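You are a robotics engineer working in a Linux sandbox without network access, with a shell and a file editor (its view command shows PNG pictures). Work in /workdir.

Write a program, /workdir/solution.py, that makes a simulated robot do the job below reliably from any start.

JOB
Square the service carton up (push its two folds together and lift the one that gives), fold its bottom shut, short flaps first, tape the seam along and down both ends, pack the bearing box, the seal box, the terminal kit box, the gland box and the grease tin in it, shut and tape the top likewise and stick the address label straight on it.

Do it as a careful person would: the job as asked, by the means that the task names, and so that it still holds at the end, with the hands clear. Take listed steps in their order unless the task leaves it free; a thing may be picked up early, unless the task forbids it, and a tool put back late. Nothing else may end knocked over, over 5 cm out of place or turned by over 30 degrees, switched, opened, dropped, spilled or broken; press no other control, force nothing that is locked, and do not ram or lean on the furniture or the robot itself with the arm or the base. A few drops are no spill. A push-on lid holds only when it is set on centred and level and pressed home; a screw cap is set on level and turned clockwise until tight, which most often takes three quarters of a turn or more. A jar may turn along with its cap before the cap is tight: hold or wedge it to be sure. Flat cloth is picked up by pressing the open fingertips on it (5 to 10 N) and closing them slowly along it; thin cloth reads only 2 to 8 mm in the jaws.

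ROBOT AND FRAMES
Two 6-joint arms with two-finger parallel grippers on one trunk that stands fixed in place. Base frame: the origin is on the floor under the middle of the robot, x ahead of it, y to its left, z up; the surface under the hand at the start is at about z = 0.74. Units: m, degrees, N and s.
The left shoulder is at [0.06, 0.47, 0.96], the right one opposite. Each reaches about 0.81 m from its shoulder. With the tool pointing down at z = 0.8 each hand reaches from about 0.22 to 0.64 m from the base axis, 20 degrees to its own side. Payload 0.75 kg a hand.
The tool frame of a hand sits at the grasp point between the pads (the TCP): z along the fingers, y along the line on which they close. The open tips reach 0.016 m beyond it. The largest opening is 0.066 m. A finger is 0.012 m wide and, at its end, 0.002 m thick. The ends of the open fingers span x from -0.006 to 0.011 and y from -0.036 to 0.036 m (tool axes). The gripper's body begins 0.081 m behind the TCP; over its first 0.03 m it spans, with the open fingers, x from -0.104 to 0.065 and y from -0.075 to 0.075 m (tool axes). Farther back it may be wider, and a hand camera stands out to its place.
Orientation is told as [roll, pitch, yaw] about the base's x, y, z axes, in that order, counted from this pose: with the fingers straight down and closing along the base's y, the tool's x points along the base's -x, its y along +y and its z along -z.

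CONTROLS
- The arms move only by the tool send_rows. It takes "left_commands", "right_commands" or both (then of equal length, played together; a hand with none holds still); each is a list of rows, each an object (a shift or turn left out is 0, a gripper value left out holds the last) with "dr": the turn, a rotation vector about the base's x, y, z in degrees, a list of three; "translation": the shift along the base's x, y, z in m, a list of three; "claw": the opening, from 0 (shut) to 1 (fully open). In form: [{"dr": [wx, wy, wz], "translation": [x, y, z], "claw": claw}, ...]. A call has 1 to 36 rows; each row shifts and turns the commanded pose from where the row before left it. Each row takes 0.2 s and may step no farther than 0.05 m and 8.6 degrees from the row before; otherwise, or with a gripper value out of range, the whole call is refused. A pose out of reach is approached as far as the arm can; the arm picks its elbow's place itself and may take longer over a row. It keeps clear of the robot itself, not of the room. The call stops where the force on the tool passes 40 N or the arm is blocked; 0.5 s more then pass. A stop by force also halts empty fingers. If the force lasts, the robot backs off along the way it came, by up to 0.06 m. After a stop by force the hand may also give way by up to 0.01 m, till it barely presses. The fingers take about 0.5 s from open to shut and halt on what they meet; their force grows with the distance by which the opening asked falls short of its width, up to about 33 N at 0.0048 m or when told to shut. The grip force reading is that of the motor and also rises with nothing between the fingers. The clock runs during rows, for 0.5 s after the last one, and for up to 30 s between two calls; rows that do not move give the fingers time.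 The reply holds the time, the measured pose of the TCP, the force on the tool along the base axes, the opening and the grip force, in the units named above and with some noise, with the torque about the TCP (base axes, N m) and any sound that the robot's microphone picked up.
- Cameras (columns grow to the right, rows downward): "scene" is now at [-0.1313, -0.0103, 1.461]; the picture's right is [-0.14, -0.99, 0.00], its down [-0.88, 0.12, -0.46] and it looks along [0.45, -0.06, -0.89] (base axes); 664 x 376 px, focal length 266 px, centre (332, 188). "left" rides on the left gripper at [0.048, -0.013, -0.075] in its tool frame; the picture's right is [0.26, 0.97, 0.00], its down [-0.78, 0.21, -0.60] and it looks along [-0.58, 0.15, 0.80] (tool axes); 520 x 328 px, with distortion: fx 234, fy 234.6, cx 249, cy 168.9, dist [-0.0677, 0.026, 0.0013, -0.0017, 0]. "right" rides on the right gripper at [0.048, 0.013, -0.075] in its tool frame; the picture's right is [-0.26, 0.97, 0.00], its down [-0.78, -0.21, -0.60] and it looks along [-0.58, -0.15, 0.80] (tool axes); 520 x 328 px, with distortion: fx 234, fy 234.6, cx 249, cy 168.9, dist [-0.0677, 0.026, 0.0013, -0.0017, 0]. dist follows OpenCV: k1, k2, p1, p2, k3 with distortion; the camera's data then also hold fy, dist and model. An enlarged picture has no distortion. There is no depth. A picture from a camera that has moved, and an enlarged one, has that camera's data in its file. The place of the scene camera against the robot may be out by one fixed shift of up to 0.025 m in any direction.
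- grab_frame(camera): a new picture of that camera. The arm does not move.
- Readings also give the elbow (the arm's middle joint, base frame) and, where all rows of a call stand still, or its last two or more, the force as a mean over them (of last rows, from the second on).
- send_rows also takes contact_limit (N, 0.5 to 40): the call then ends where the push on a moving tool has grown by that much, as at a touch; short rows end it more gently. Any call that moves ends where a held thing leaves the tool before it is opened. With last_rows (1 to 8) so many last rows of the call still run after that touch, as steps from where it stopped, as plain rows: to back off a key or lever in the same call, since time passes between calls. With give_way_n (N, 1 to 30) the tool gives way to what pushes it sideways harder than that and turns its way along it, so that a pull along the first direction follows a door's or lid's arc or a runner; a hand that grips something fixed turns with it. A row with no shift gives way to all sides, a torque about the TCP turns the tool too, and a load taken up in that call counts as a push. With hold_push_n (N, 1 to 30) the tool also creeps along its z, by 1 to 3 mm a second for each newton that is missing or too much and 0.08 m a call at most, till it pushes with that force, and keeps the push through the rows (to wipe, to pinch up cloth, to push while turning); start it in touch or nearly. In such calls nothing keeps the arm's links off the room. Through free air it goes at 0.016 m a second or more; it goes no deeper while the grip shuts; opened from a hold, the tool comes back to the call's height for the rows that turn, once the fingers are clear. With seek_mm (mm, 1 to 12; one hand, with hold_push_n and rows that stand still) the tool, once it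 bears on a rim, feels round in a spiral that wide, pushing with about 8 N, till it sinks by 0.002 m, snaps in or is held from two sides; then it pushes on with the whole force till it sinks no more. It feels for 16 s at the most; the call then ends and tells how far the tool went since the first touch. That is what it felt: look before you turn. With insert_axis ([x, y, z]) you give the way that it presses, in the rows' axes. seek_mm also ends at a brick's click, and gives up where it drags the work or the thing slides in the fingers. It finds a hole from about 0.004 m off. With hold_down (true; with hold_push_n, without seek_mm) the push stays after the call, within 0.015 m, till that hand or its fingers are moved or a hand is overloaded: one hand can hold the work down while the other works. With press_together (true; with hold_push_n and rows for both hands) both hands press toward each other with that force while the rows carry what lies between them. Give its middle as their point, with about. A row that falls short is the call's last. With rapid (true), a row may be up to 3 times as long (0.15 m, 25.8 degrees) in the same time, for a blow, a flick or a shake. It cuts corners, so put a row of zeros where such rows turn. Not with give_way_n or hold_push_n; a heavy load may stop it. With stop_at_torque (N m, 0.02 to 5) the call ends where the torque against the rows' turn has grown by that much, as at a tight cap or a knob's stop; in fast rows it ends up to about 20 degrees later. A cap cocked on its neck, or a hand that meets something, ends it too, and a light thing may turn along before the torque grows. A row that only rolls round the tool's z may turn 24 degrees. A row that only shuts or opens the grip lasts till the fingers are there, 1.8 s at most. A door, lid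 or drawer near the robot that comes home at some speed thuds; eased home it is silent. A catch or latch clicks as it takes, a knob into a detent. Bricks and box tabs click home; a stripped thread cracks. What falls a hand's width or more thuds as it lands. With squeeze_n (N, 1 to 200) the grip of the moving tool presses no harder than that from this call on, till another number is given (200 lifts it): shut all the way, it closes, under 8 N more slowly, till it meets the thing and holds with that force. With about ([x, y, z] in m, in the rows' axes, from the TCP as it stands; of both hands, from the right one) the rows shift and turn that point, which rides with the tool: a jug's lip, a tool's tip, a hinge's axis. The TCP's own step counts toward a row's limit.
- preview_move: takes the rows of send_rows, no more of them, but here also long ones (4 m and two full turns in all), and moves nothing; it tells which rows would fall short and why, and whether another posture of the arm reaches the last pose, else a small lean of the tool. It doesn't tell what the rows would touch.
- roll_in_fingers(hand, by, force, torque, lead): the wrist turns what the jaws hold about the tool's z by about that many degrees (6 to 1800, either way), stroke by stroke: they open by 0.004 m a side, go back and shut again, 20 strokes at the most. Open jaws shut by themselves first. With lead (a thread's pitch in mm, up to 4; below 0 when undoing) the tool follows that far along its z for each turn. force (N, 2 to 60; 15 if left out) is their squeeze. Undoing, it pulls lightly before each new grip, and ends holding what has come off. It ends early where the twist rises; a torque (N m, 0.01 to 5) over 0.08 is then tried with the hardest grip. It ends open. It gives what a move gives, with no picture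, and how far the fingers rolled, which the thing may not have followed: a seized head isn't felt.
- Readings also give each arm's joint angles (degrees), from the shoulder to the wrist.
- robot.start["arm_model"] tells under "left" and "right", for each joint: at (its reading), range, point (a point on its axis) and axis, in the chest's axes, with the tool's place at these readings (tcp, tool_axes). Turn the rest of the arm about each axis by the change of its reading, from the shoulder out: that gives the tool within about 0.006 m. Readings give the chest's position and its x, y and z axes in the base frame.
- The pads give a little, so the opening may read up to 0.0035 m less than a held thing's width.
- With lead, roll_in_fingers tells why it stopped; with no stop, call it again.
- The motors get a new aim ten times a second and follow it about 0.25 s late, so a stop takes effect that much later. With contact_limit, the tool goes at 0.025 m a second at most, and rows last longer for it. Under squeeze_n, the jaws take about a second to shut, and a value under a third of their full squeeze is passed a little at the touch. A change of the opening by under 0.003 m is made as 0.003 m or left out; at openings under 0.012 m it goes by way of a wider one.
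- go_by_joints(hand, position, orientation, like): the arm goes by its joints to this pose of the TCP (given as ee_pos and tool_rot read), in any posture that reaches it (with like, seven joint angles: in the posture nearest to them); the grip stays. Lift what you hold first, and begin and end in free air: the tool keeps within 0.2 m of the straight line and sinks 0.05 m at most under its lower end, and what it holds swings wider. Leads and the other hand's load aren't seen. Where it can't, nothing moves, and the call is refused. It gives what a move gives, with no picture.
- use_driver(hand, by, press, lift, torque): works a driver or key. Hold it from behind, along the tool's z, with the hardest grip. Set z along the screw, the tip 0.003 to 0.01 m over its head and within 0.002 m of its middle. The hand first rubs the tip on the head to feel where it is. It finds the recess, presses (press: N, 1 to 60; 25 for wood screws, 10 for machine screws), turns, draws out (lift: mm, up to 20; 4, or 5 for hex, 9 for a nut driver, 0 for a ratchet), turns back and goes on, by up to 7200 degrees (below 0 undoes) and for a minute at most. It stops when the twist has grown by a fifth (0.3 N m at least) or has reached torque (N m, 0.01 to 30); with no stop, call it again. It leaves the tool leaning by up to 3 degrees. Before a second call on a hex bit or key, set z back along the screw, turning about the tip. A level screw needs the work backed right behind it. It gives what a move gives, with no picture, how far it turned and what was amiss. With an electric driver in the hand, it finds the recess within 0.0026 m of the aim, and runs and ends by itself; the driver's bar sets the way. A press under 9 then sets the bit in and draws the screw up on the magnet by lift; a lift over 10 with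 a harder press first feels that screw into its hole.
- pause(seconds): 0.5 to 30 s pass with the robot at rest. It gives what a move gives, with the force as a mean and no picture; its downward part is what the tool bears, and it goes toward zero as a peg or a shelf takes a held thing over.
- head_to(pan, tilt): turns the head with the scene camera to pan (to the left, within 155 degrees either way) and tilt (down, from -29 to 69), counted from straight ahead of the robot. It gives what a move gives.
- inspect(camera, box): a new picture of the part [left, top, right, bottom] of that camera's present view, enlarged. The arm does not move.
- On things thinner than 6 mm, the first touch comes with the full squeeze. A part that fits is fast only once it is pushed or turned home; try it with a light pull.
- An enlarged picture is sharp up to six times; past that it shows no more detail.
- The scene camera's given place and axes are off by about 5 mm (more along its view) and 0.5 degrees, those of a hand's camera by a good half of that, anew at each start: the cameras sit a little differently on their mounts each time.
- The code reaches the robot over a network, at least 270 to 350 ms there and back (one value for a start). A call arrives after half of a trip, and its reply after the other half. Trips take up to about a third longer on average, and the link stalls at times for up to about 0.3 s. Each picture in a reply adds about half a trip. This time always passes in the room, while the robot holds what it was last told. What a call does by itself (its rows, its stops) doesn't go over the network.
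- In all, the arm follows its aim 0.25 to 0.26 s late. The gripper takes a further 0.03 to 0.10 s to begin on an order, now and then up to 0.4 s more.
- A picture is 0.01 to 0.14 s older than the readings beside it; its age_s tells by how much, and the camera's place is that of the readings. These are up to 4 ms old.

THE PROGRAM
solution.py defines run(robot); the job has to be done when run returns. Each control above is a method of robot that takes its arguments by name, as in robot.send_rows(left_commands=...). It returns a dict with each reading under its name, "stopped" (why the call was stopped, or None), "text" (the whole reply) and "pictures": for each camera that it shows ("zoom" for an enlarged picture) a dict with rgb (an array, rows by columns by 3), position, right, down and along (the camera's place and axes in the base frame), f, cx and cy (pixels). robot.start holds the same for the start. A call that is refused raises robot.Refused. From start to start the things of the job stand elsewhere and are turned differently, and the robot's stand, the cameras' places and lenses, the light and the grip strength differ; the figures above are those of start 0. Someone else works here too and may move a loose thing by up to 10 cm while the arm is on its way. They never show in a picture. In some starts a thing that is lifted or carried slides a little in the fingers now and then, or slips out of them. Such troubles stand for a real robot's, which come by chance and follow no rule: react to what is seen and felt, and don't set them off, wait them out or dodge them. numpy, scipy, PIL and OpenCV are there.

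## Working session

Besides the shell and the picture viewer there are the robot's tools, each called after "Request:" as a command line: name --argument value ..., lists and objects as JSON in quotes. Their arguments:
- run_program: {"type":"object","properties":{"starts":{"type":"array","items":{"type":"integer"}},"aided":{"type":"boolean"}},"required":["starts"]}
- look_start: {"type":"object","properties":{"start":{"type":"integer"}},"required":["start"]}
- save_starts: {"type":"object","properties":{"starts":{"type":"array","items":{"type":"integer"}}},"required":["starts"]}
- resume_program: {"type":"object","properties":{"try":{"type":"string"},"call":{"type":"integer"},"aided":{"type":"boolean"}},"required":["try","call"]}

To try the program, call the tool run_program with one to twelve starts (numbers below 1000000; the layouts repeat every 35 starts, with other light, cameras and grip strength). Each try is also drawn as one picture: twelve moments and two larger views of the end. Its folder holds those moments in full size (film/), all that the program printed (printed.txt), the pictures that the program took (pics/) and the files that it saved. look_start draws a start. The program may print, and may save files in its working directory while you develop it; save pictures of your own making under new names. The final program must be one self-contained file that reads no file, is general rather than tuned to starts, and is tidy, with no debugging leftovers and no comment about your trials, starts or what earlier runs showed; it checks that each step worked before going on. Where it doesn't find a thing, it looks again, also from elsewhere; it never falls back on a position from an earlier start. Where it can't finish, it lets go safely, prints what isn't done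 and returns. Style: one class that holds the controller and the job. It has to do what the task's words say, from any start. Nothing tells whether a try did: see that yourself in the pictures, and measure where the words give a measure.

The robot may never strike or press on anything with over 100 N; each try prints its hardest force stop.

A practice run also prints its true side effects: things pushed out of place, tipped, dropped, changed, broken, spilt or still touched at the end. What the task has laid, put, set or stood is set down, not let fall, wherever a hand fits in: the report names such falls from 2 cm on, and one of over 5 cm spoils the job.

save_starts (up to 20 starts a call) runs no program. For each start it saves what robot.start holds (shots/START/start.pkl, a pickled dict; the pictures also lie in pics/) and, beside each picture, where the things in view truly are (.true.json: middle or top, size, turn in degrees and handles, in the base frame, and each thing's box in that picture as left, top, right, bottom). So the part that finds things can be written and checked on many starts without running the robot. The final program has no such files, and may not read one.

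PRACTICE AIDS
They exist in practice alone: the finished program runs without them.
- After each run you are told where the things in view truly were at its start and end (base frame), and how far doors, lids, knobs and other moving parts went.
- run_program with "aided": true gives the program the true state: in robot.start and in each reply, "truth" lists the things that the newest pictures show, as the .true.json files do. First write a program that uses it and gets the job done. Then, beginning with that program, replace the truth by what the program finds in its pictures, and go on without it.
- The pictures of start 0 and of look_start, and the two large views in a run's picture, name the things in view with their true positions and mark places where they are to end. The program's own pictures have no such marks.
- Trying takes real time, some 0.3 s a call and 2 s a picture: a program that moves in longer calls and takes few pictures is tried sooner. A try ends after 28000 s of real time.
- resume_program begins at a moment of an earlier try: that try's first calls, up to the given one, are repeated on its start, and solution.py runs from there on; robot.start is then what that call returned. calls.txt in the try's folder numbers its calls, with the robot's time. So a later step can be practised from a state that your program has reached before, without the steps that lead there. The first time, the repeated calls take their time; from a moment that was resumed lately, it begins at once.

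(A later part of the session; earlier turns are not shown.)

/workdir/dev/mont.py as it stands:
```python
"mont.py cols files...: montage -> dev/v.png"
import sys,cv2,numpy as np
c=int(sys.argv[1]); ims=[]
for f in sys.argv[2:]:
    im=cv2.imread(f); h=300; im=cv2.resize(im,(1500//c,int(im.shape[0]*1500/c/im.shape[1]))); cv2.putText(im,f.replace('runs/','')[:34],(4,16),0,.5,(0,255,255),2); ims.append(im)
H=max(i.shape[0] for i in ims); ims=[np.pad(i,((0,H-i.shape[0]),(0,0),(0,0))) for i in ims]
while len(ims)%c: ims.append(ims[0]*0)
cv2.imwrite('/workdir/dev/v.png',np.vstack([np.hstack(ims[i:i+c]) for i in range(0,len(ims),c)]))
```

```bash
cd /workdir && wc -l src/*.py && cat src/40_tape.py
```

```text
   423 src/00_head.py
   195 src/10_arms.py
   194 src/20_eyes.py
   438 src/30_erect.py
   204 src/40_tape.py
   390 src/50_pack.py
    21 src/60_close.py
    99 src/70_label.py
    70 src/90_run.py
  2034 total

    # ---- The tape gun ----

    def with_gun(self, point, rotation, force=ZERO, part=ROLLER):
        """The right hand's waypoint that has a part of the gun at `point`."""
        origin, axes = self.gun_in_hand
        return at(point, rotation @ axes.T, force, origin + axes @ part)

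    def over_gun(self, place, height=.07):
        """The hand's waypoint over the lying gun's handle, as little askew as its wrist allows."""
        def over(skew, roll, height):
            return at(placed([GUN_GRIP], place)[0] + Z * height * .6, gun_rotation(place[2] + skew, 0, roll) @ GUN_HOLD,
                      offset=Z * height / 2)

        ways = (0, 4), (0, 9), (3, 12), (7, 14), (11, 16), (15, 18), (20, 20)
        return over(*next((way for way in ways if all(-164 < self.joints(RIGHT, over(*way, up))[5] < 0 for up in (0, .07))),
                          ways[-1]), height)

    def gun_raising(self, lift=0.):
        """The gun's way from lying to upright. Its heel stays on the bench at first, or it would droop in the fingers."""
        point, rotation, _ = self.over_gun(self.gun_place, 0)
        yaw, _, first = Rotation.from_matrix(rotation @ GUN_HOLD.T).as_euler('ZYX', degrees=True)
        heel = point + rz(yaw) @ (GUN_HEEL - GUN_GRIP)
        pull, turn = max(.03, heel[0] - .6), (yaw + 20) / 2
        return [self.with_gun(heel - X * pull * share + Z * lift * roll / 60, gun_rotation(yaw - turn * share, pitch, roll), part=GUN_HEEL)
                for share, pitch, roll in ((0, 0, first), (0, 6, first + 12), (.2, 11, 39), (.55, 15, 49), (1, 20, 60))
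                ] + [self.with_gun(vec(.48, -.38, BENCH + .08), gun_rotation(-40, 75))]

    def by_handle(self, place, height=.07):
        return at(placed([GUN_GRIP - X * .02], place)[0] + Z * height, aim(place[2], 5), offset=ZERO)

    def slide_gun(self, by):
        """Pushes the lying gun along the bench by its handle."""
        place = self.reach_over(RIGHT, GUN, self.by_handle)
        self.move(right=self.by_handle(place, .04), claw=.7)
        self.settle(RIGHT)
        self.move(right=self.by_handle(place, .003), speed=.05)
        self.settle(RIGHT)
        self.grip(0, RIGHT)
        self.move(right=self.by_handle(place + by, .003), speed=.04)
        self.grip(.7, RIGHT)
        self.note('gun slid', by, self.thing(GUN.name), at=spot(place))  #dev
        self.move(right=[lifted := self.by_handle(place + by), self.above(RIGHT, lifted)])
        self.gun_slid = self.gun_slid + by
        self.park(RIGHT)

    def room_at_gun(self, place):
        """How far the hand keeps from the robot's platform in taking the gun."""
        pose = placed([GUN_GRIP], place)[0], rz(place[2]) @ GUN_HOLD
        return clearance(swept([pose], OPENING), [self.obstacles['platform']])

    def free_gun(self):
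        """Pushes the gun out if it lies too near to the robot to be taken."""
        def cost(by):
            track = np.concatenate([placed([GUN_PLAN], place + by * share)[0] for share in (.5, 1)])
            return 20 * max(0, .02 - self.room_at_gun(place + by)) + 10 * max(0, .008 - clearance(track, others)) + np.linalg.norm(by)

        self.park(RIGHT)
        others = [obstacle for name, obstacle in self.obstacles.items() if 'gun' not in name] + [self.bulk()]
        if (place := self.find(GUN)) is not None and self.room_at_gun(place) < .006:
            self.slide_gun(min(block(np.arange(.02, .15, .01), np.arange(-.08, .081, .02), [0]), key=cost))

    def take_gun(self):
        """The wrist has to be bent back for taking it and forward for taping, or a joint would meet its end."""
        self.free_gun()
        self.flip_wrist(RIGHT)
        self.gun_place = self.reach_over(RIGHT, GUN, self.over_gun)
        if self.room_at_gun(self.gun_place) < -.012:
            raise Trouble('the tape gun lies too near to the robot')
        self.move(right=self.over_gun(self.gun_place, .04), claw=.7)
        self.settle(RIGHT)
        self.move(right=self.over_gun(self.gun_place, .001), speed=.05)
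        self.settle(RIGHT)
        self.grip(0, RIGHT)
        self.note('gun gripped', self.opening(RIGHT), at=spot(self.gun_place))  #dev
        self.gun_in_hand = -GUN_HOLD.T @ GUN_GRIP, GUN_HOLD.T
        self.load[RIGHT] = 2, ZERO
        *on_bench, upright = self.gun_raising()
        self.move(right=on_bench, turning=25)
        self.load[RIGHT] = 3.9, (GUN_CENTRE - GUN_GRIP) @ GUN_HOLD
        self.move(right=upright, turning=25)
        self.flip_wrist(RIGHT)
        self.travel(right=self.with_gun(vec(.42, -.28, BENCH + .16), gun_rotation(self.carton[2], 90)), rest=3)
        self.measure_gun((.004, .001, .003, 2, 8, 2))

    def measure_gun(self, doubt=(.001, .0005, .001, .5, 3, 2)):
        """Sees how the gun sits in the fingers."""
        view, (point, rotation), (origin, axes) = self.look(RIGHT), self.pose(RIGHT), self.gun_in_hand

        def model(values):
            turned = axes @ spin(values[3:])
            self.gun_in_hand = origin + axes @ (GUN_GRIP + values[:3]) - turned @ GUN_GRIP, turned
            return [point + (self.gun_in_hand[0] + part @ turned.T) @ rotation.T for part in GUN.outline], [view]

        values = fit_outline(model, np.zeros(6), vec(doubt), WARM, 45)
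        shape, _ = model(values)
        self.working_point[RIGHT] = self.gun_in_hand[0] + self.gun_in_hand[1] @ ROLLER
        self.drawn('tape gun', [view], shape, values, confirmed(view, shape, WARM))  #dev

    def roller_push(self, way):
        """How hard the roller presses this way, from the torque on the wrist's last joint, which has little friction."""
        rotation, (weight, centre) = self.pose(RIGHT)[1], self.load[RIGHT]
        torque = self.reading['right_moment'] + np.cross(rotation @ centre, Z * weight)
        return torque @ rotation[:, 2] / (np.cross(way, rotation @ self.working_point[RIGHT]) @ rotation[:, 2])

    def put_gun_back(self):
        self.flip_wrist(RIGHT)
        upright, *on_bench = self.gun_raising(.012)[::-1]
        self.travel(right=upright)
        self.move(right=on_bench[0], turning=25)
        self.load[RIGHT] = 2, ZERO
        self.move(right=on_bench[1:], turning=25)
        self.load[RIGHT], self.working_point[RIGHT] = (0, ZERO), ZERO
        self.shift(right=-Z * .005, speed=.03)
        self.grip(.6, RIGHT)
        self.move(right=self.over_gun(self.gun_place))
        self.flip_wrist(RIGHT)
        if self.gun_slid.any():
            self.slide_gun(-self.gun_slid)

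    def tape_seam(self):
        """Rolls the tape up the far end, along the seam and down the near end, and cuts it there."""
        turn, end = rz(self.carton[2]), .124 + ROLLER_RADIUS

        def roller(u, height, pitch, force=ZERO, by=ZERO):
            point = spot(self.carton, self.rim + .002) + turn @ (vec(u, 0, height) + by)
            return self.with_gun(point, gun_rotation(self.carton[2], pitch), turn @ force)

        def roll(way, station, force, depth=0.):
            swerve = Y * way[0] * .003          # against the gun's, as it is pushed
            self.move(right=roller(*station, way * force, way * depth + swerve), speed=.03, turning=15, rows=3, rest=2)
            self.settle(RIGHT, rounds=1, along=(Y, Z) if way[0] else [Y])
            self.roller('roll', depth, self.roller_push(turn @ way))  #dev

        def along_wall(way, stations, droop):
            """The gun yields and droops in the fingers, so it is pushed on at each station until the tape is heard to run."""
            depth = .004
            for height, pitch in stations:
                self.heard = ''
                while True:
                    roll(way, (-way[0] * end, height + droop * depth, pitch), 4, depth)
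                    if (push := self.roller_push(turn @ way)) < -2:
                        raise Trouble('the roller has not got onto the end of the carton')
                    if 'rip' in self.heard or depth > .035 or push > 6.3:
                        break
                    depth += .004
            return depth

        def round_edge(*stations):
            self.trim[RIGHT] = np.zeros(6)
            self.move(right=[roller(*station) for station in stations], speed=.03, turning=15, rest=2)
            self.measure_gun()
            self.move(right=roller(*stations[-1]))
            self.settle(RIGHT)
            self.roller('edge')  #dev

        def beside_seam(height, press=0.):
            return self.on_carton(vec(0, .06, self.rim + .002 + height), aim(-90, 45), -Z * press)

        self.move(right=[roller(.16, -.01, 95, by=-Y * .16), roller(end + .02, -.04, 104), roller(end + .012, -.048, 108)])
        round_edge((end + .006, -.048, 108))
        along_wall(-X, ((-.047, 108), (-.028, 106), (-.01, 104)), .3)
        round_edge((end + .002, -.006, 99), (end + .002, .012, 97), (.126, .02, 97), (.11, .019, 97))
        for u in (.11, .087, .064, .04):
            roll(-Z, (u, ROLLER_RADIUS, 97), 6.5)
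        self.shift(left=Z * .025)
        self.move([shifted(self.goal[LEFT], turn @ vec(-.04, .09, .03)), beside_seam(.04), beside_seam(.012)])
        self.settle(LEFT)
        self.move(beside_seam(0, 12), rows=4)
        self.note('side')  #dev
        self.measure_gun()
        for u, pitch in ((.01, 86), (-.02, 70), (-.05, 55), (-.08, 42), (-.1, 34), (-.118, 28)):
            roll(-Z, (u, ROLLER_RADIUS, pitch), 6.5, np.interp(pitch, (28, 70), (.007, 0)))
        round_edge((.008 - end, .018, 27), (-.016 - end, .01, 25), (-.016 - end, -.004, 22))
        round_edge((-.008 - end, -.014, 20))
        depth = along_wall(X, ((-.013, 20), (-.028, 22), (-.044, 26)), .4)
        for pitch in (34, 44, 52, 58, 64):
            if 'snap' not in self.heard:
                roll(X, (-end, -.042, pitch), 4, depth / 2)
        self.move(right=roller(-end - .02, -.03, 52), speed=.03)
        self.roller('away')  #dev
        self.move(right=[roller(-end - .025, .04, 55), roller(-end, .04, 65, by=-Y * .16)])
        self.measure_gun()
        self.shift(left=Z * .05)
        self.park(LEFT)

    def check_tape(self):
        """Looks for the tape's deeper colour all along the seam, and down both ends."""
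        def blueness(view, path, ws):
            colours = sample(view['rgb'], project(view, vec([placed([path + Y * w], self.carton)[0] for w in ws])))
            return np.nanmedian(colours[..., 2] / (colours[..., 0] + 1), 0)

        self.find_standing(90, 90, 3)
        top = block(np.arange(-.11, .111, .02), [0], [self.rim + .002])
        near, far = (block([u], [0], self.rim - vec(.013, .03, .046)) for u in (-.124, .124))
        front = self.zoom(spot(self.carton, self.rim), .16)
        eye, target = placed([vec([(.23, -.13, self.rim + .11), far[1]])], self.carton)[0]
        self.travel(right=facing(RIGHT, eye, target), rest=3)
        parts = [blueness(view, path, np.linspace(-.012, .012, 7)) / blueness(view, path, (-.06, -.05, -.04, .04, .05, .06))
                 for view, path in ((self.look(RIGHT), far), (front, top), (front, near))]
        self.park(RIGHT)
        self.log('tape', np.concatenate(parts))  #dev
        if np.concatenate(parts).max() > .85 or np.abs(np.diff(parts[1])).max() > .2:
            raise Trouble('the tape has a gap')
```

```bash
cd /workdir; ls runs | tail -12
```

```text
113_start16
113_start17
113_start19
113_start20
113_start23
113_start24
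114_start35
114_start37
114_start40
114_start42
114_start54
114_start56
```

```bash
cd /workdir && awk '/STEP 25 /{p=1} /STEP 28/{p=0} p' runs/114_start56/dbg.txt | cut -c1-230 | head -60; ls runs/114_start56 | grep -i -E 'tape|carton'
```

```text
[868] STEP 25 hold_flaps t 1663.7
[877] held [-28m -5m 112m] | lag -2 -0 0; 0 -1 1; | [361m -56m 748m 152 90] bb=90 bt=90 fb=89 ft=90 lb=90 lt=90 rb=90 rt=90 rw=89
[883] carton [356m -54m -27] [539m 539m] | [361m -57m 748m 152 90] bb=90 bt=90 fb=89 ft=90 lb=90 lt=90 rb=90 rt=90 rw=89
[883] STEP 26 take_gun t 1697
[886] tape gun [614m -403m 13.3] 606m 970m | [464m -387m 769m 13 0]
[890] tape gun [614m -403m 13.3] 604m 980m | [464m -387m 769m 13 0]
[893] tape gun [613m -403m 13.2] 837m | [464m -387m 769m 13 0]
[899] gun gripped 22m | lag -3 2 0; -2 2 -1; | [362m -57m 748m 152 90] bb=90 bt=90 fb=90 ft=90 lb=90 lt=90 rb=90 rt=90 rw=89
[905] tape gun [-3m 0m -2m 1245m -466m -1.6] 369m | [470m -284m 1046m -121 75]
[905] STEP 27 tape_seam t 1748.4
[908] tape gun [-0m -0m -0m 38m 567m -94m] 357m | [572m -146m 915m -165 76]
[911] edge mine [142m 0m -45m] p108 true [140m -17m -45m] p106 [362m -57m 152] lag [0m -0m -1m] F11 op21.8
[914] roll 4m 4.1 mine [130m -3m -40m] p109 true [136m -21m -43m] p104 [362m -57m 152] lag [2m -0m -4m] F11 op21.8
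[917] roll 8m 4 mine [126m -1m -39m] p109 true [136m -20m -44m] p102 [362m -57m 152] lag [2m -2m -3m] F6 op22.1
[919] roll 12m 5.2 mine [124m -3m -41m] p109 true [135m -22m -45m] p102 [362m -57m 152] lag [0m 0m -1m] F21 op22.2
[921] roll 16m 4.9 mine [117m -3m -40m] p109 true [135m -23m -47m] p99 [362m -57m 152] lag [3m 0m -0m] F20 op22.6
[923] roll 20m 5.1 mine [115m -3m -39m] p109 true [137m -24m -48m] p98 [362m -57m 152] lag [1m -0m 0m] F19 op22.9
[926] roll 24m 4.9 mine [109m -3m -38m] p109 true [135m -26m -46m] p96 [362m -57m 152] lag [3m -0m 1m] F20 op23.2
[928] roll 28m 5.2 mine [106m -3m -37m] p109 true [136m -23m -48m] p95 [362m -57m 152] lag [2m 0m 0m] F20 op23.4
[930] roll 32m 5.4 mine [103m -3m -36m] p108 true [136m -26m -47m] p94 [362m -57m 152] lag [1m -0m 1m] F20 op23.7
[933] roll 36m 4.6 mine [97m -2m -35m] p108 true [136m -26m -48m] p91 [362m -57m 152] lag [3m -1m 1m] F16 op23.7
[936] roll 36m 3.9 mine [94m -2m -14m] p107 true [137m -31m -24m] p88 [362m -57m 152] lag [6m -1m -1m] F15 op23.7
[939] roll 36m 4 mine [94m -2m 3m] p105 true [137m -31m -6m] p86 [362m -57m 152] lag [6m -1m 0m] F5 op23.7
[941] tape gun [-1m -0m -0m 175m -2.4 1294m] 341m | [522m -122m 1 -127 66]
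[945] edge mine [109m -1m 21m] p97 true [107m -33m 26m] p96 [362m -57m 152] lag [1m 1m 0m] F3 op21.8
[948] roll 0 3.2 mine [113m -3m 3m] p97 true [108m -46m 17m] p96 [362m -57m 152] lag [-3m 3m 11m] F8 op21.8
[951] roll 0 -5.9 mine [102m -2m 3m] p95 true [101m -47m 17m] p92 [362m -57m 152] lag [-15m 2m 11m] F6 op21.8
[954] roll 0 -10.3 mine [84m 0m 2m] p94 true [87m -52m 16m] p89 [362m -57m 152] lag [-20m -0m 12m] F7 op21.8
[957] roll 0 -4.6 mine [50m 0m -0m] p95 true [54m -56m 17m] p89 [362m -57m 152] lag [-10m -0m 14m] F6 op21.8
[963] side | lag 1 2 -5; -2 0 19; | [362m -57m 748m 152 90] bb=90 bt=90 fb=90 ft=54 lb=90 lt=90 rb=90 rt=90 rw=89
[964] tape gun [-0m 0m -0m -122m 1083m -2.7] 224m | [455m -92m 973m -123 50]
[967] roll 0 -4.3 mine [5m -2m -7m] p86 true [7m -75m 22m] p78 [362m -57m 152] lag [5m 2m 21m] F11 op21.8
[970] roll 0 -4.7 mine [-28m -2m -8m] p71 true [-33m -72m 18m] p64 [362m -57m 152] lag [8m 2m 22m] F11 op21.8
[972] roll 3m -2.6 mine [-65m -1m -13m] p57 true [-77m -71m 11m] p51 [362m -57m 152] lag [15m 1m 25m] F10 op21.8
[975] roll 5m -1.4 mine [-98m -0m -20m] p45 true [-114m -71m 2m] p38 [362m -57m 152] lag [18m 0m 29m] F10 op21.8
[977] roll 6m -1.4 mine [-119m 1m -25m] p37 true [-137m -71m -6m] p31 [362m -57m 152] lag [19m -1m 33m] F9 op21.8
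[979] roll 7m 1.8 mine [-131m 0m -23m] p30 true [-151m -73m -7m] p24 [362m -57m 152] lag [13m -0m 30m] F10 op21.8
[981] tape gun [0m -0m 0m 41m -810m 102m] 200m | [127m 72m 945m -67 77]
[985] edge mine [-152m 0m -1m] p22 true [-175m -71m 11m] p16 [362m -57m 152] lag [0m -0m -1m] F6 op21.8
[987] tape gun [0m -0m -0m -39m -868m -355m] 172m | [131m 70m 930m -66 79]
[991] edge mine [-144m 1m -11m] p20 true [-166m -70m 2m] p14 [362m -57m 152] lag [0m -1m -1m] F2 op21.8
[994] roll 4m 707m mine [-112m 1m -7m] p18 true [-137m -67m 8m] p11 [362m -57m 152] lag [-20m 2m -3m] F8 op21.8
[997] roll 8m -97m mine [-107m 3m -5m] p18 true [-132m -64m 9m] p12 [362m -57m 152] lag [-21m 0m -3m] F10 op21.8
[1000] roll 12m 605m mine [-104m 3m -6m] p18 true [-129m -64m 8m] p12 [362m -57m 152] lag [-20m 0m -1m] F9 op21.8
[1003] roll 16m 986m mine [-99m 3m -5m] p18 true [-123m -64m 9m] p11 [362m -57m 152] lag [-21m -0m 1m] F5 op21.8
[1005] roll 20m -346m mine [-94m 4m -3m] p18 true [-119m -63m 10m] p12 [362m -57m 152] lag [-22m -1m -0m] F18 op21.8
[1007] roll 24m 491m mine [-90m 3m -1m] p18 true [-114m -64m 13m] p11 [362m -57m 152] lag [-22m 0m -0m] F18 op21.8
[1009] roll 28m -923m mine [-86m 3m 0m] p18 true [-112m -65m 14m] p11 [362m -57m 152] lag [-22m 0m 0m] F18 op21.8
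[1011] roll 32m 579m mine [-82m 2m 2m] p18 true [-109m -65m 15m] p12 [362m -57m 152] lag [-22m 1m -0m] F18 op21.8
[1014] roll 36m 374m mine [-77m 2m 3m] p18 true [-102m -64m 16m] p12 [362m -57m 152] lag [-23m 1m 0m] F4 op21.8
[1017] roll 36m -338m mine [-76m 3m -11m] p20 true [-99m -63m 4m] p13 [362m -57m 152] lag [-24m -0m -1m] F3 op21.8
[1020] roll 36m -970m mine [-75m 3m -29m] p23 true [-97m -64m -13m] p17 [362m -57m 152] lag [-25m -0m 1m] F13 op21.8
[1023] roll 18m -922m mine [-90m 3m -41m] p31 true [-111m -64m -23m] p24 [362m -57m 152] lag [-28m 0m 1m] F16 op21.8
[1025] roll 18m -1.3 mine [-87m 4m -40m] p40 true [-104m -63m -19m] p34 [362m -57m 152] lag [-31m -1m -0m] F16 op21.8
[1027] roll 18m -876m mine [-85m 4m -39m] p48 true [-99m -63m -19m] p42 [362m -57m 152] lag [-33m -1m -1m] F16 op21.8
[1030] roll 18m -749m mine [-83m 3m -41m] p54 true [-97m -64m -19m] p49 [362m -57m 152] lag [-35m -0m 1m] F15 op21.8
[1033] roll 18m -206m mine [-84m 3m -40m] p60 true [-92m -65m -18m] p54 [362m -57m 152] lag [-34m 0m -0m] F15 op21.8
[1035] away mine [-146m 3m -28m] p51 true [-158m -65m -9m] p46 [362m -57m 152] lag [-10m -3m 0m] F11 op21.8
[1037] tape gun [-0m -0m 0m -91m 634m 848m] 224m | [158m -121m 1033m -84 58]
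[1063] STEP 25 hold_flaps t 1984
fit_0053_tape.png
fit_0066_carton.png
fit_0072_tape.png
fit_0075_carton.png
fit_0140_carton.png
fit_0146_tape.png
fit_0165_carton.png
fit_0201_carton.png
fit_0216_carton.png
fit_0230_carton.png
fit_0260_carton.png
fit_0275_carton.png
fit_0278_tape.png
fit_0282_tape.png
fit_0285_tape.png
fit_0299_tape.png
fit_0302_tape.png
fit_0319_tape.png
fit_0340_tape.png
fit_0357_tape.png
fit_0363_tape.png
fit_0387_tape.png
fit_0404_carton.png
fit_0436_carton.png
fit_0454_carton.png
fit_0460_tape.png
fit_0491_carton.png
fit_0538_carton.png
fit_0617_carton.png
fit_0659_carton.png
fit_0701_tape.png
fit_0705_carton.png
fit_0747_carton.png
fit_0771_carton.png
fit_0807_carton.png
fit_0829_carton.png
fit_0868_carton.png
fit_0883_carton.png
fit_0886_tape.png
fit_0890_tape.png
fit_0893_tape.png
fit_0905_tape.png
fit_0908_tape.png
fit_0941_tape.png
fit_0964_tape.png
fit_0981_tape.png
fit_0987_tape.png
fit_1037_tape.png
fit_1054_carton.png
fit_1058_carton.png
fit_1075_carton.png
fit_1091_carton.png
fit_1094_tape.png
fit_1098_tape.png
fit_1101_tape.png
fit_1113_tape.png
fit_1116_tape.png
fit_1129_tape.png
```

```bash
cd /workdir && grep -h 'tape gun' runs/114_start{35,37,40,42,54,56}/dbg.txt | cut -c1-200 | awk 'NR<=0' ; for s in 35 37 40 42 54 56; do echo == $s; grep -A1 'gun gripped' runs/114_start$s/dbg.txt | cut -c1-200; done
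```

```text
== 35
[319] gun gripped 24m | lag 1 -1 -1; 0 -1 -1; | [345m -62m 921m -28 90] bb=90 bt=-3 fb=90 ft=6 lb=93 rb=91 rw=88
[325] tape gun [-0m -0m -1m -1.3 -2.5 -1122m] 637m | [456m -304m 1041m -142 88]
--
[923] gun gripped 24m | lag -3 1 0; -2 1 -1; | [340m -52m 748m 152 90] bb=90 bt=90 fb=90 ft=90 lb=90 lt=90 rb=90 rt=90 rw=92
[929] tape gun [-2m -1m -2m -593m -2.3 -655m] 688m | [458m -304m 1044m -141 88]
== 37
[292] gun gripped 23m | lag 2 -0 2; -1 -0 -4; | [362m -58m 921m -29 90] bb=90 bt=2 fb=90 ft=1 lb=93 rb=92 rw=88
[298] tape gun [-0m -0m -3m 71m -37m -962m] 649m | [467m -306m 1042m 52 91]
--
[909] gun gripped 24m | lag -1 0 2; 0 1 0; | [357m -58m 748m 153 90] bb=90 bt=90 fb=90 ft=90 lb=90 lt=90 rb=90 rt=90 rw=92
[915] tape gun [-1m -0m -3m 387m -2.9 -1.9] 653m | [468m -306m 1043m -132 88]
== 40
[274] gun gripped 22m | lag 2 -3 1; -0 -0 0; | [371m -54m 921m -29 90] bb=90 bt=2 fb=90 lb=92 rb=92 rw=88
[280] tape gun [-0m -2m -1m -296m -1082m -736m] 632m | [463m -304m 1043m 176 90]
--
[918] gun gripped 22m | lag -2 1 3; -0 0 -2; | [363m -43m 749m 120 90] bb=90 bt=90 fb=90 ft=90 lb=90 lt=90 rb=90 rt=90 rw=92
[924] tape gun [-0m -2m -3m -486m 718m -688m] 646m | [466m -302m 1045m 79 92]
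== 42
[283] gun gripped 22m | lag 3 1 2; -1 0 -1; | [350m -65m 921m -29 90] bb=90 bt=-4 fb=90 ft=7 lb=93 rb=92 rw=88
[289] tape gun [-3m -2m -1m -1111m 1.6 -772m] 389m | [468m -292m 1047m -123 81]
--
[490] gun gripped 22m | lag 2 -2 2; 1 3 1; | [391m -49m 921m -52 90] bb=90 fb=90 lb=93 rb=92 rw=88
[496] tape gun [2m -1m 1m -1.4 -271m -483m] 549m | [447m -324m 1043m 97 90]
== 54
[322] gun gripped 22m | lag 4 1 0; 1 -0 1; | [374m -58m 921m -30 90] bb=90 bt=-2 fb=90 ft=4 lb=92 rb=91 rw=88
[328] tape gun [2m 1m -1m -405m -97m -977m] 628m | [460m -305m 1042m 85 91]
--
[506] gun gripped 22m | lag 5 -5 0; 1 0 0; | [381m -45m 921m -29 90] bb=90 bt=2 fb=90 lb=92 rb=91 rw=88
[512] tape gun [1m 1m -1m -738m -33m -805m] 640m | [459m -305m 1043m 93 91]
--
[1104] gun gripped 22m | lag -2 1 1; 1 1 0; | [367m -32m 749m 119 90] bb=90 bt=90 fb=90 ft=90 lb=90 lt=90 rb=90 rt=90 rw=92
[1110] tape gun [-2m 1m -1m 762m -482m -579m] 275m | [469m -289m 1043m -121 74]
--
[1309] gun gripped 22m | lag -1 -3 1; -0 0 -0; | [367m -32m 749m 119 90] bb=90 bt=90 fb=90 ft=90 lb=90 lt=90 rb=90 rt=90 rw=92
[1315] tape gun [-0m 0m -2m -819m -547m -633m] 678m | [448m -318m 1042m 99 90]
== 56
[293] gun gripped 22m | lag 1 -4 -1; -1 2 -2; | [351m -61m 921m -29 90] bb=90 bt=-2 fb=90 ft=4 lb=92 rb=92 rw=88
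[299] tape gun [0m -0m -2m -472m -346m -876m] 714m | [464m -303m 1044m 113 91]
--
[899] gun gripped 22m | lag -3 2 0; -2 2 -1; | [362m -57m 748m 152 90] bb=90 bt=90 fb=90 ft=90 lb=90 lt=90 rb=90 rt=90 rw=89
[905] tape gun [-3m 0m -2m 1245m -466m -1.6] 369m | [470m -284m 1046m -121 75]
--
[1107] gun gripped 22m | lag -0 -0 0; -1 0 -0; | [362m -57m 748m 152 90] bb=90 bt=90 fb=90 ft=90 lb=90 lt=90 rb=90 rt=90 rw=89
[1113] tape gun [-1m -0m -2m 115m -365m -1012m] 620m | [452m -316m 1045m 79 91]
```

```bash
cd /workdir && python3 dev/mont.py 2 runs/114_start56/fit_0299_tape.png runs/114_start56/fit_0905_tape.png runs/114_start54/fit_1110_tape.png runs/114_start42/fit_0289_tape.png && grep -n -A22 '^def fit_outline' src/00_head.py; grep -n -A14 '^def confirmed' src/00_head.py; grep -n -E '^GUN|^ROLLER|^def gun_rotation' -A2 src/00_head.py
```

```text
317:def fit_outline(model, guess, doubt, tint, reach):
318-    """Tunes the values of `model` (values -> shape, views) until the shape's outline lies on the pictures' edges."""
319-    def misses(change):
320-        shape, views = model(guess + change * doubt)
321-        corners = np.concatenate(shape)
322-        return np.concatenate([((project(view, weights @ corners) - edges) * normals).sum(1)
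323-                               for view, (weights, normals, edges) in zip(views, marks)])
324-
325-    change = np.zeros(len(guess))
326-    for pixels in np.r_[np.geomspace(reach, 4, 5).round(), 4]:
327-        shape, views = model(guess + change * doubt)
328-        marks = [edge_marks(view, shape, tint, pixels) for view in views]
329-        for scale in pixels / vec(3, 5, 7):
330-            miss = misses(change)
331-            slopes = np.nan_to_num([misses(change + step) - miss for step in np.eye(len(guess)) * .01]) / .01
332-            weighted = slopes * np.nan_to_num(.25 / (scale ** 2 + miss ** 2))
333-            change -= np.linalg.solve(weighted @ slopes.T + np.eye(len(guess)), weighted @ np.nan_to_num(miss) + change)
334-    return guess + change * doubt
335-
336-
337-def tan(colours):
338-    """How much like card these colours are, from 0 to 1."""
339-    red, green, blue = np.moveaxis(colours, -1, 0)
311:def confirmed(view, shape, tint):
312-    """The share of the shape's outline that lies on an edge of the picture."""
313-    weights, _, edges = edge_marks(view, shape, tint, 4)
314-    return np.sum(np.linalg.norm(project(view, weights @ np.concatenate(shape)) - edges, axis=1) < 1.5) / max(len(edges), 1)
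315-
316-
317-def fit_outline(model, guess, doubt, tint, reach):
318-    """Tunes the values of `model` (values -> shape, views) until the shape's outline lies on the pictures' edges."""
319-    def misses(change):
320-        shape, views = model(guess + change * doubt)
321-        corners = np.concatenate(shape)
322-        return np.concatenate([((project(view, weights @ corners) - edges) * normals).sum(1)
323-                               for view, (weights, normals, edges) in zip(views, marks)])
324-
325-    change = np.zeros(len(guess))
409:GUN = Thing('tape gun', [drum(-.105, .06, .054, (.005, .054)), HANDLE], WARM,
410-            [drum(-.105, .06, .037, [.055]), HANDLE], hued(0, 13, .3), range(-60, 61, 4))
411:GUN_PLAN = np.r_[drum(-.105, .06, .054, [0]), block(np.arange(-.29, .02, .02), (-.005, .045), [0])]
412-SPARE_ROLL = Thing('spare roll', [drum(0, 0, .054, (0, .048))], WARM, [drum(0, 0, .054, (0, .048))], hued(30, 15, .35), [0])
413:ROLLER, GUN_HEEL, GUN_CENTRE = vec(0, 0, .029), vec(.008, -.007, 0), vec(-.109, .05, .027)
414:ROLLER_RADIUS = .012
415:GUN_GRIP, GUN_HOLD = vec(-.182, .032, .027), spin(-Y * 40) @ aim(180)      # aslant, the pads bear more of its twist
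416-
417-
418:def gun_rotation(yaw, pitch, roll=90):
419-    return rz(yaw) @ spin(Y * pitch) @ spin(X * roll)
420-
```

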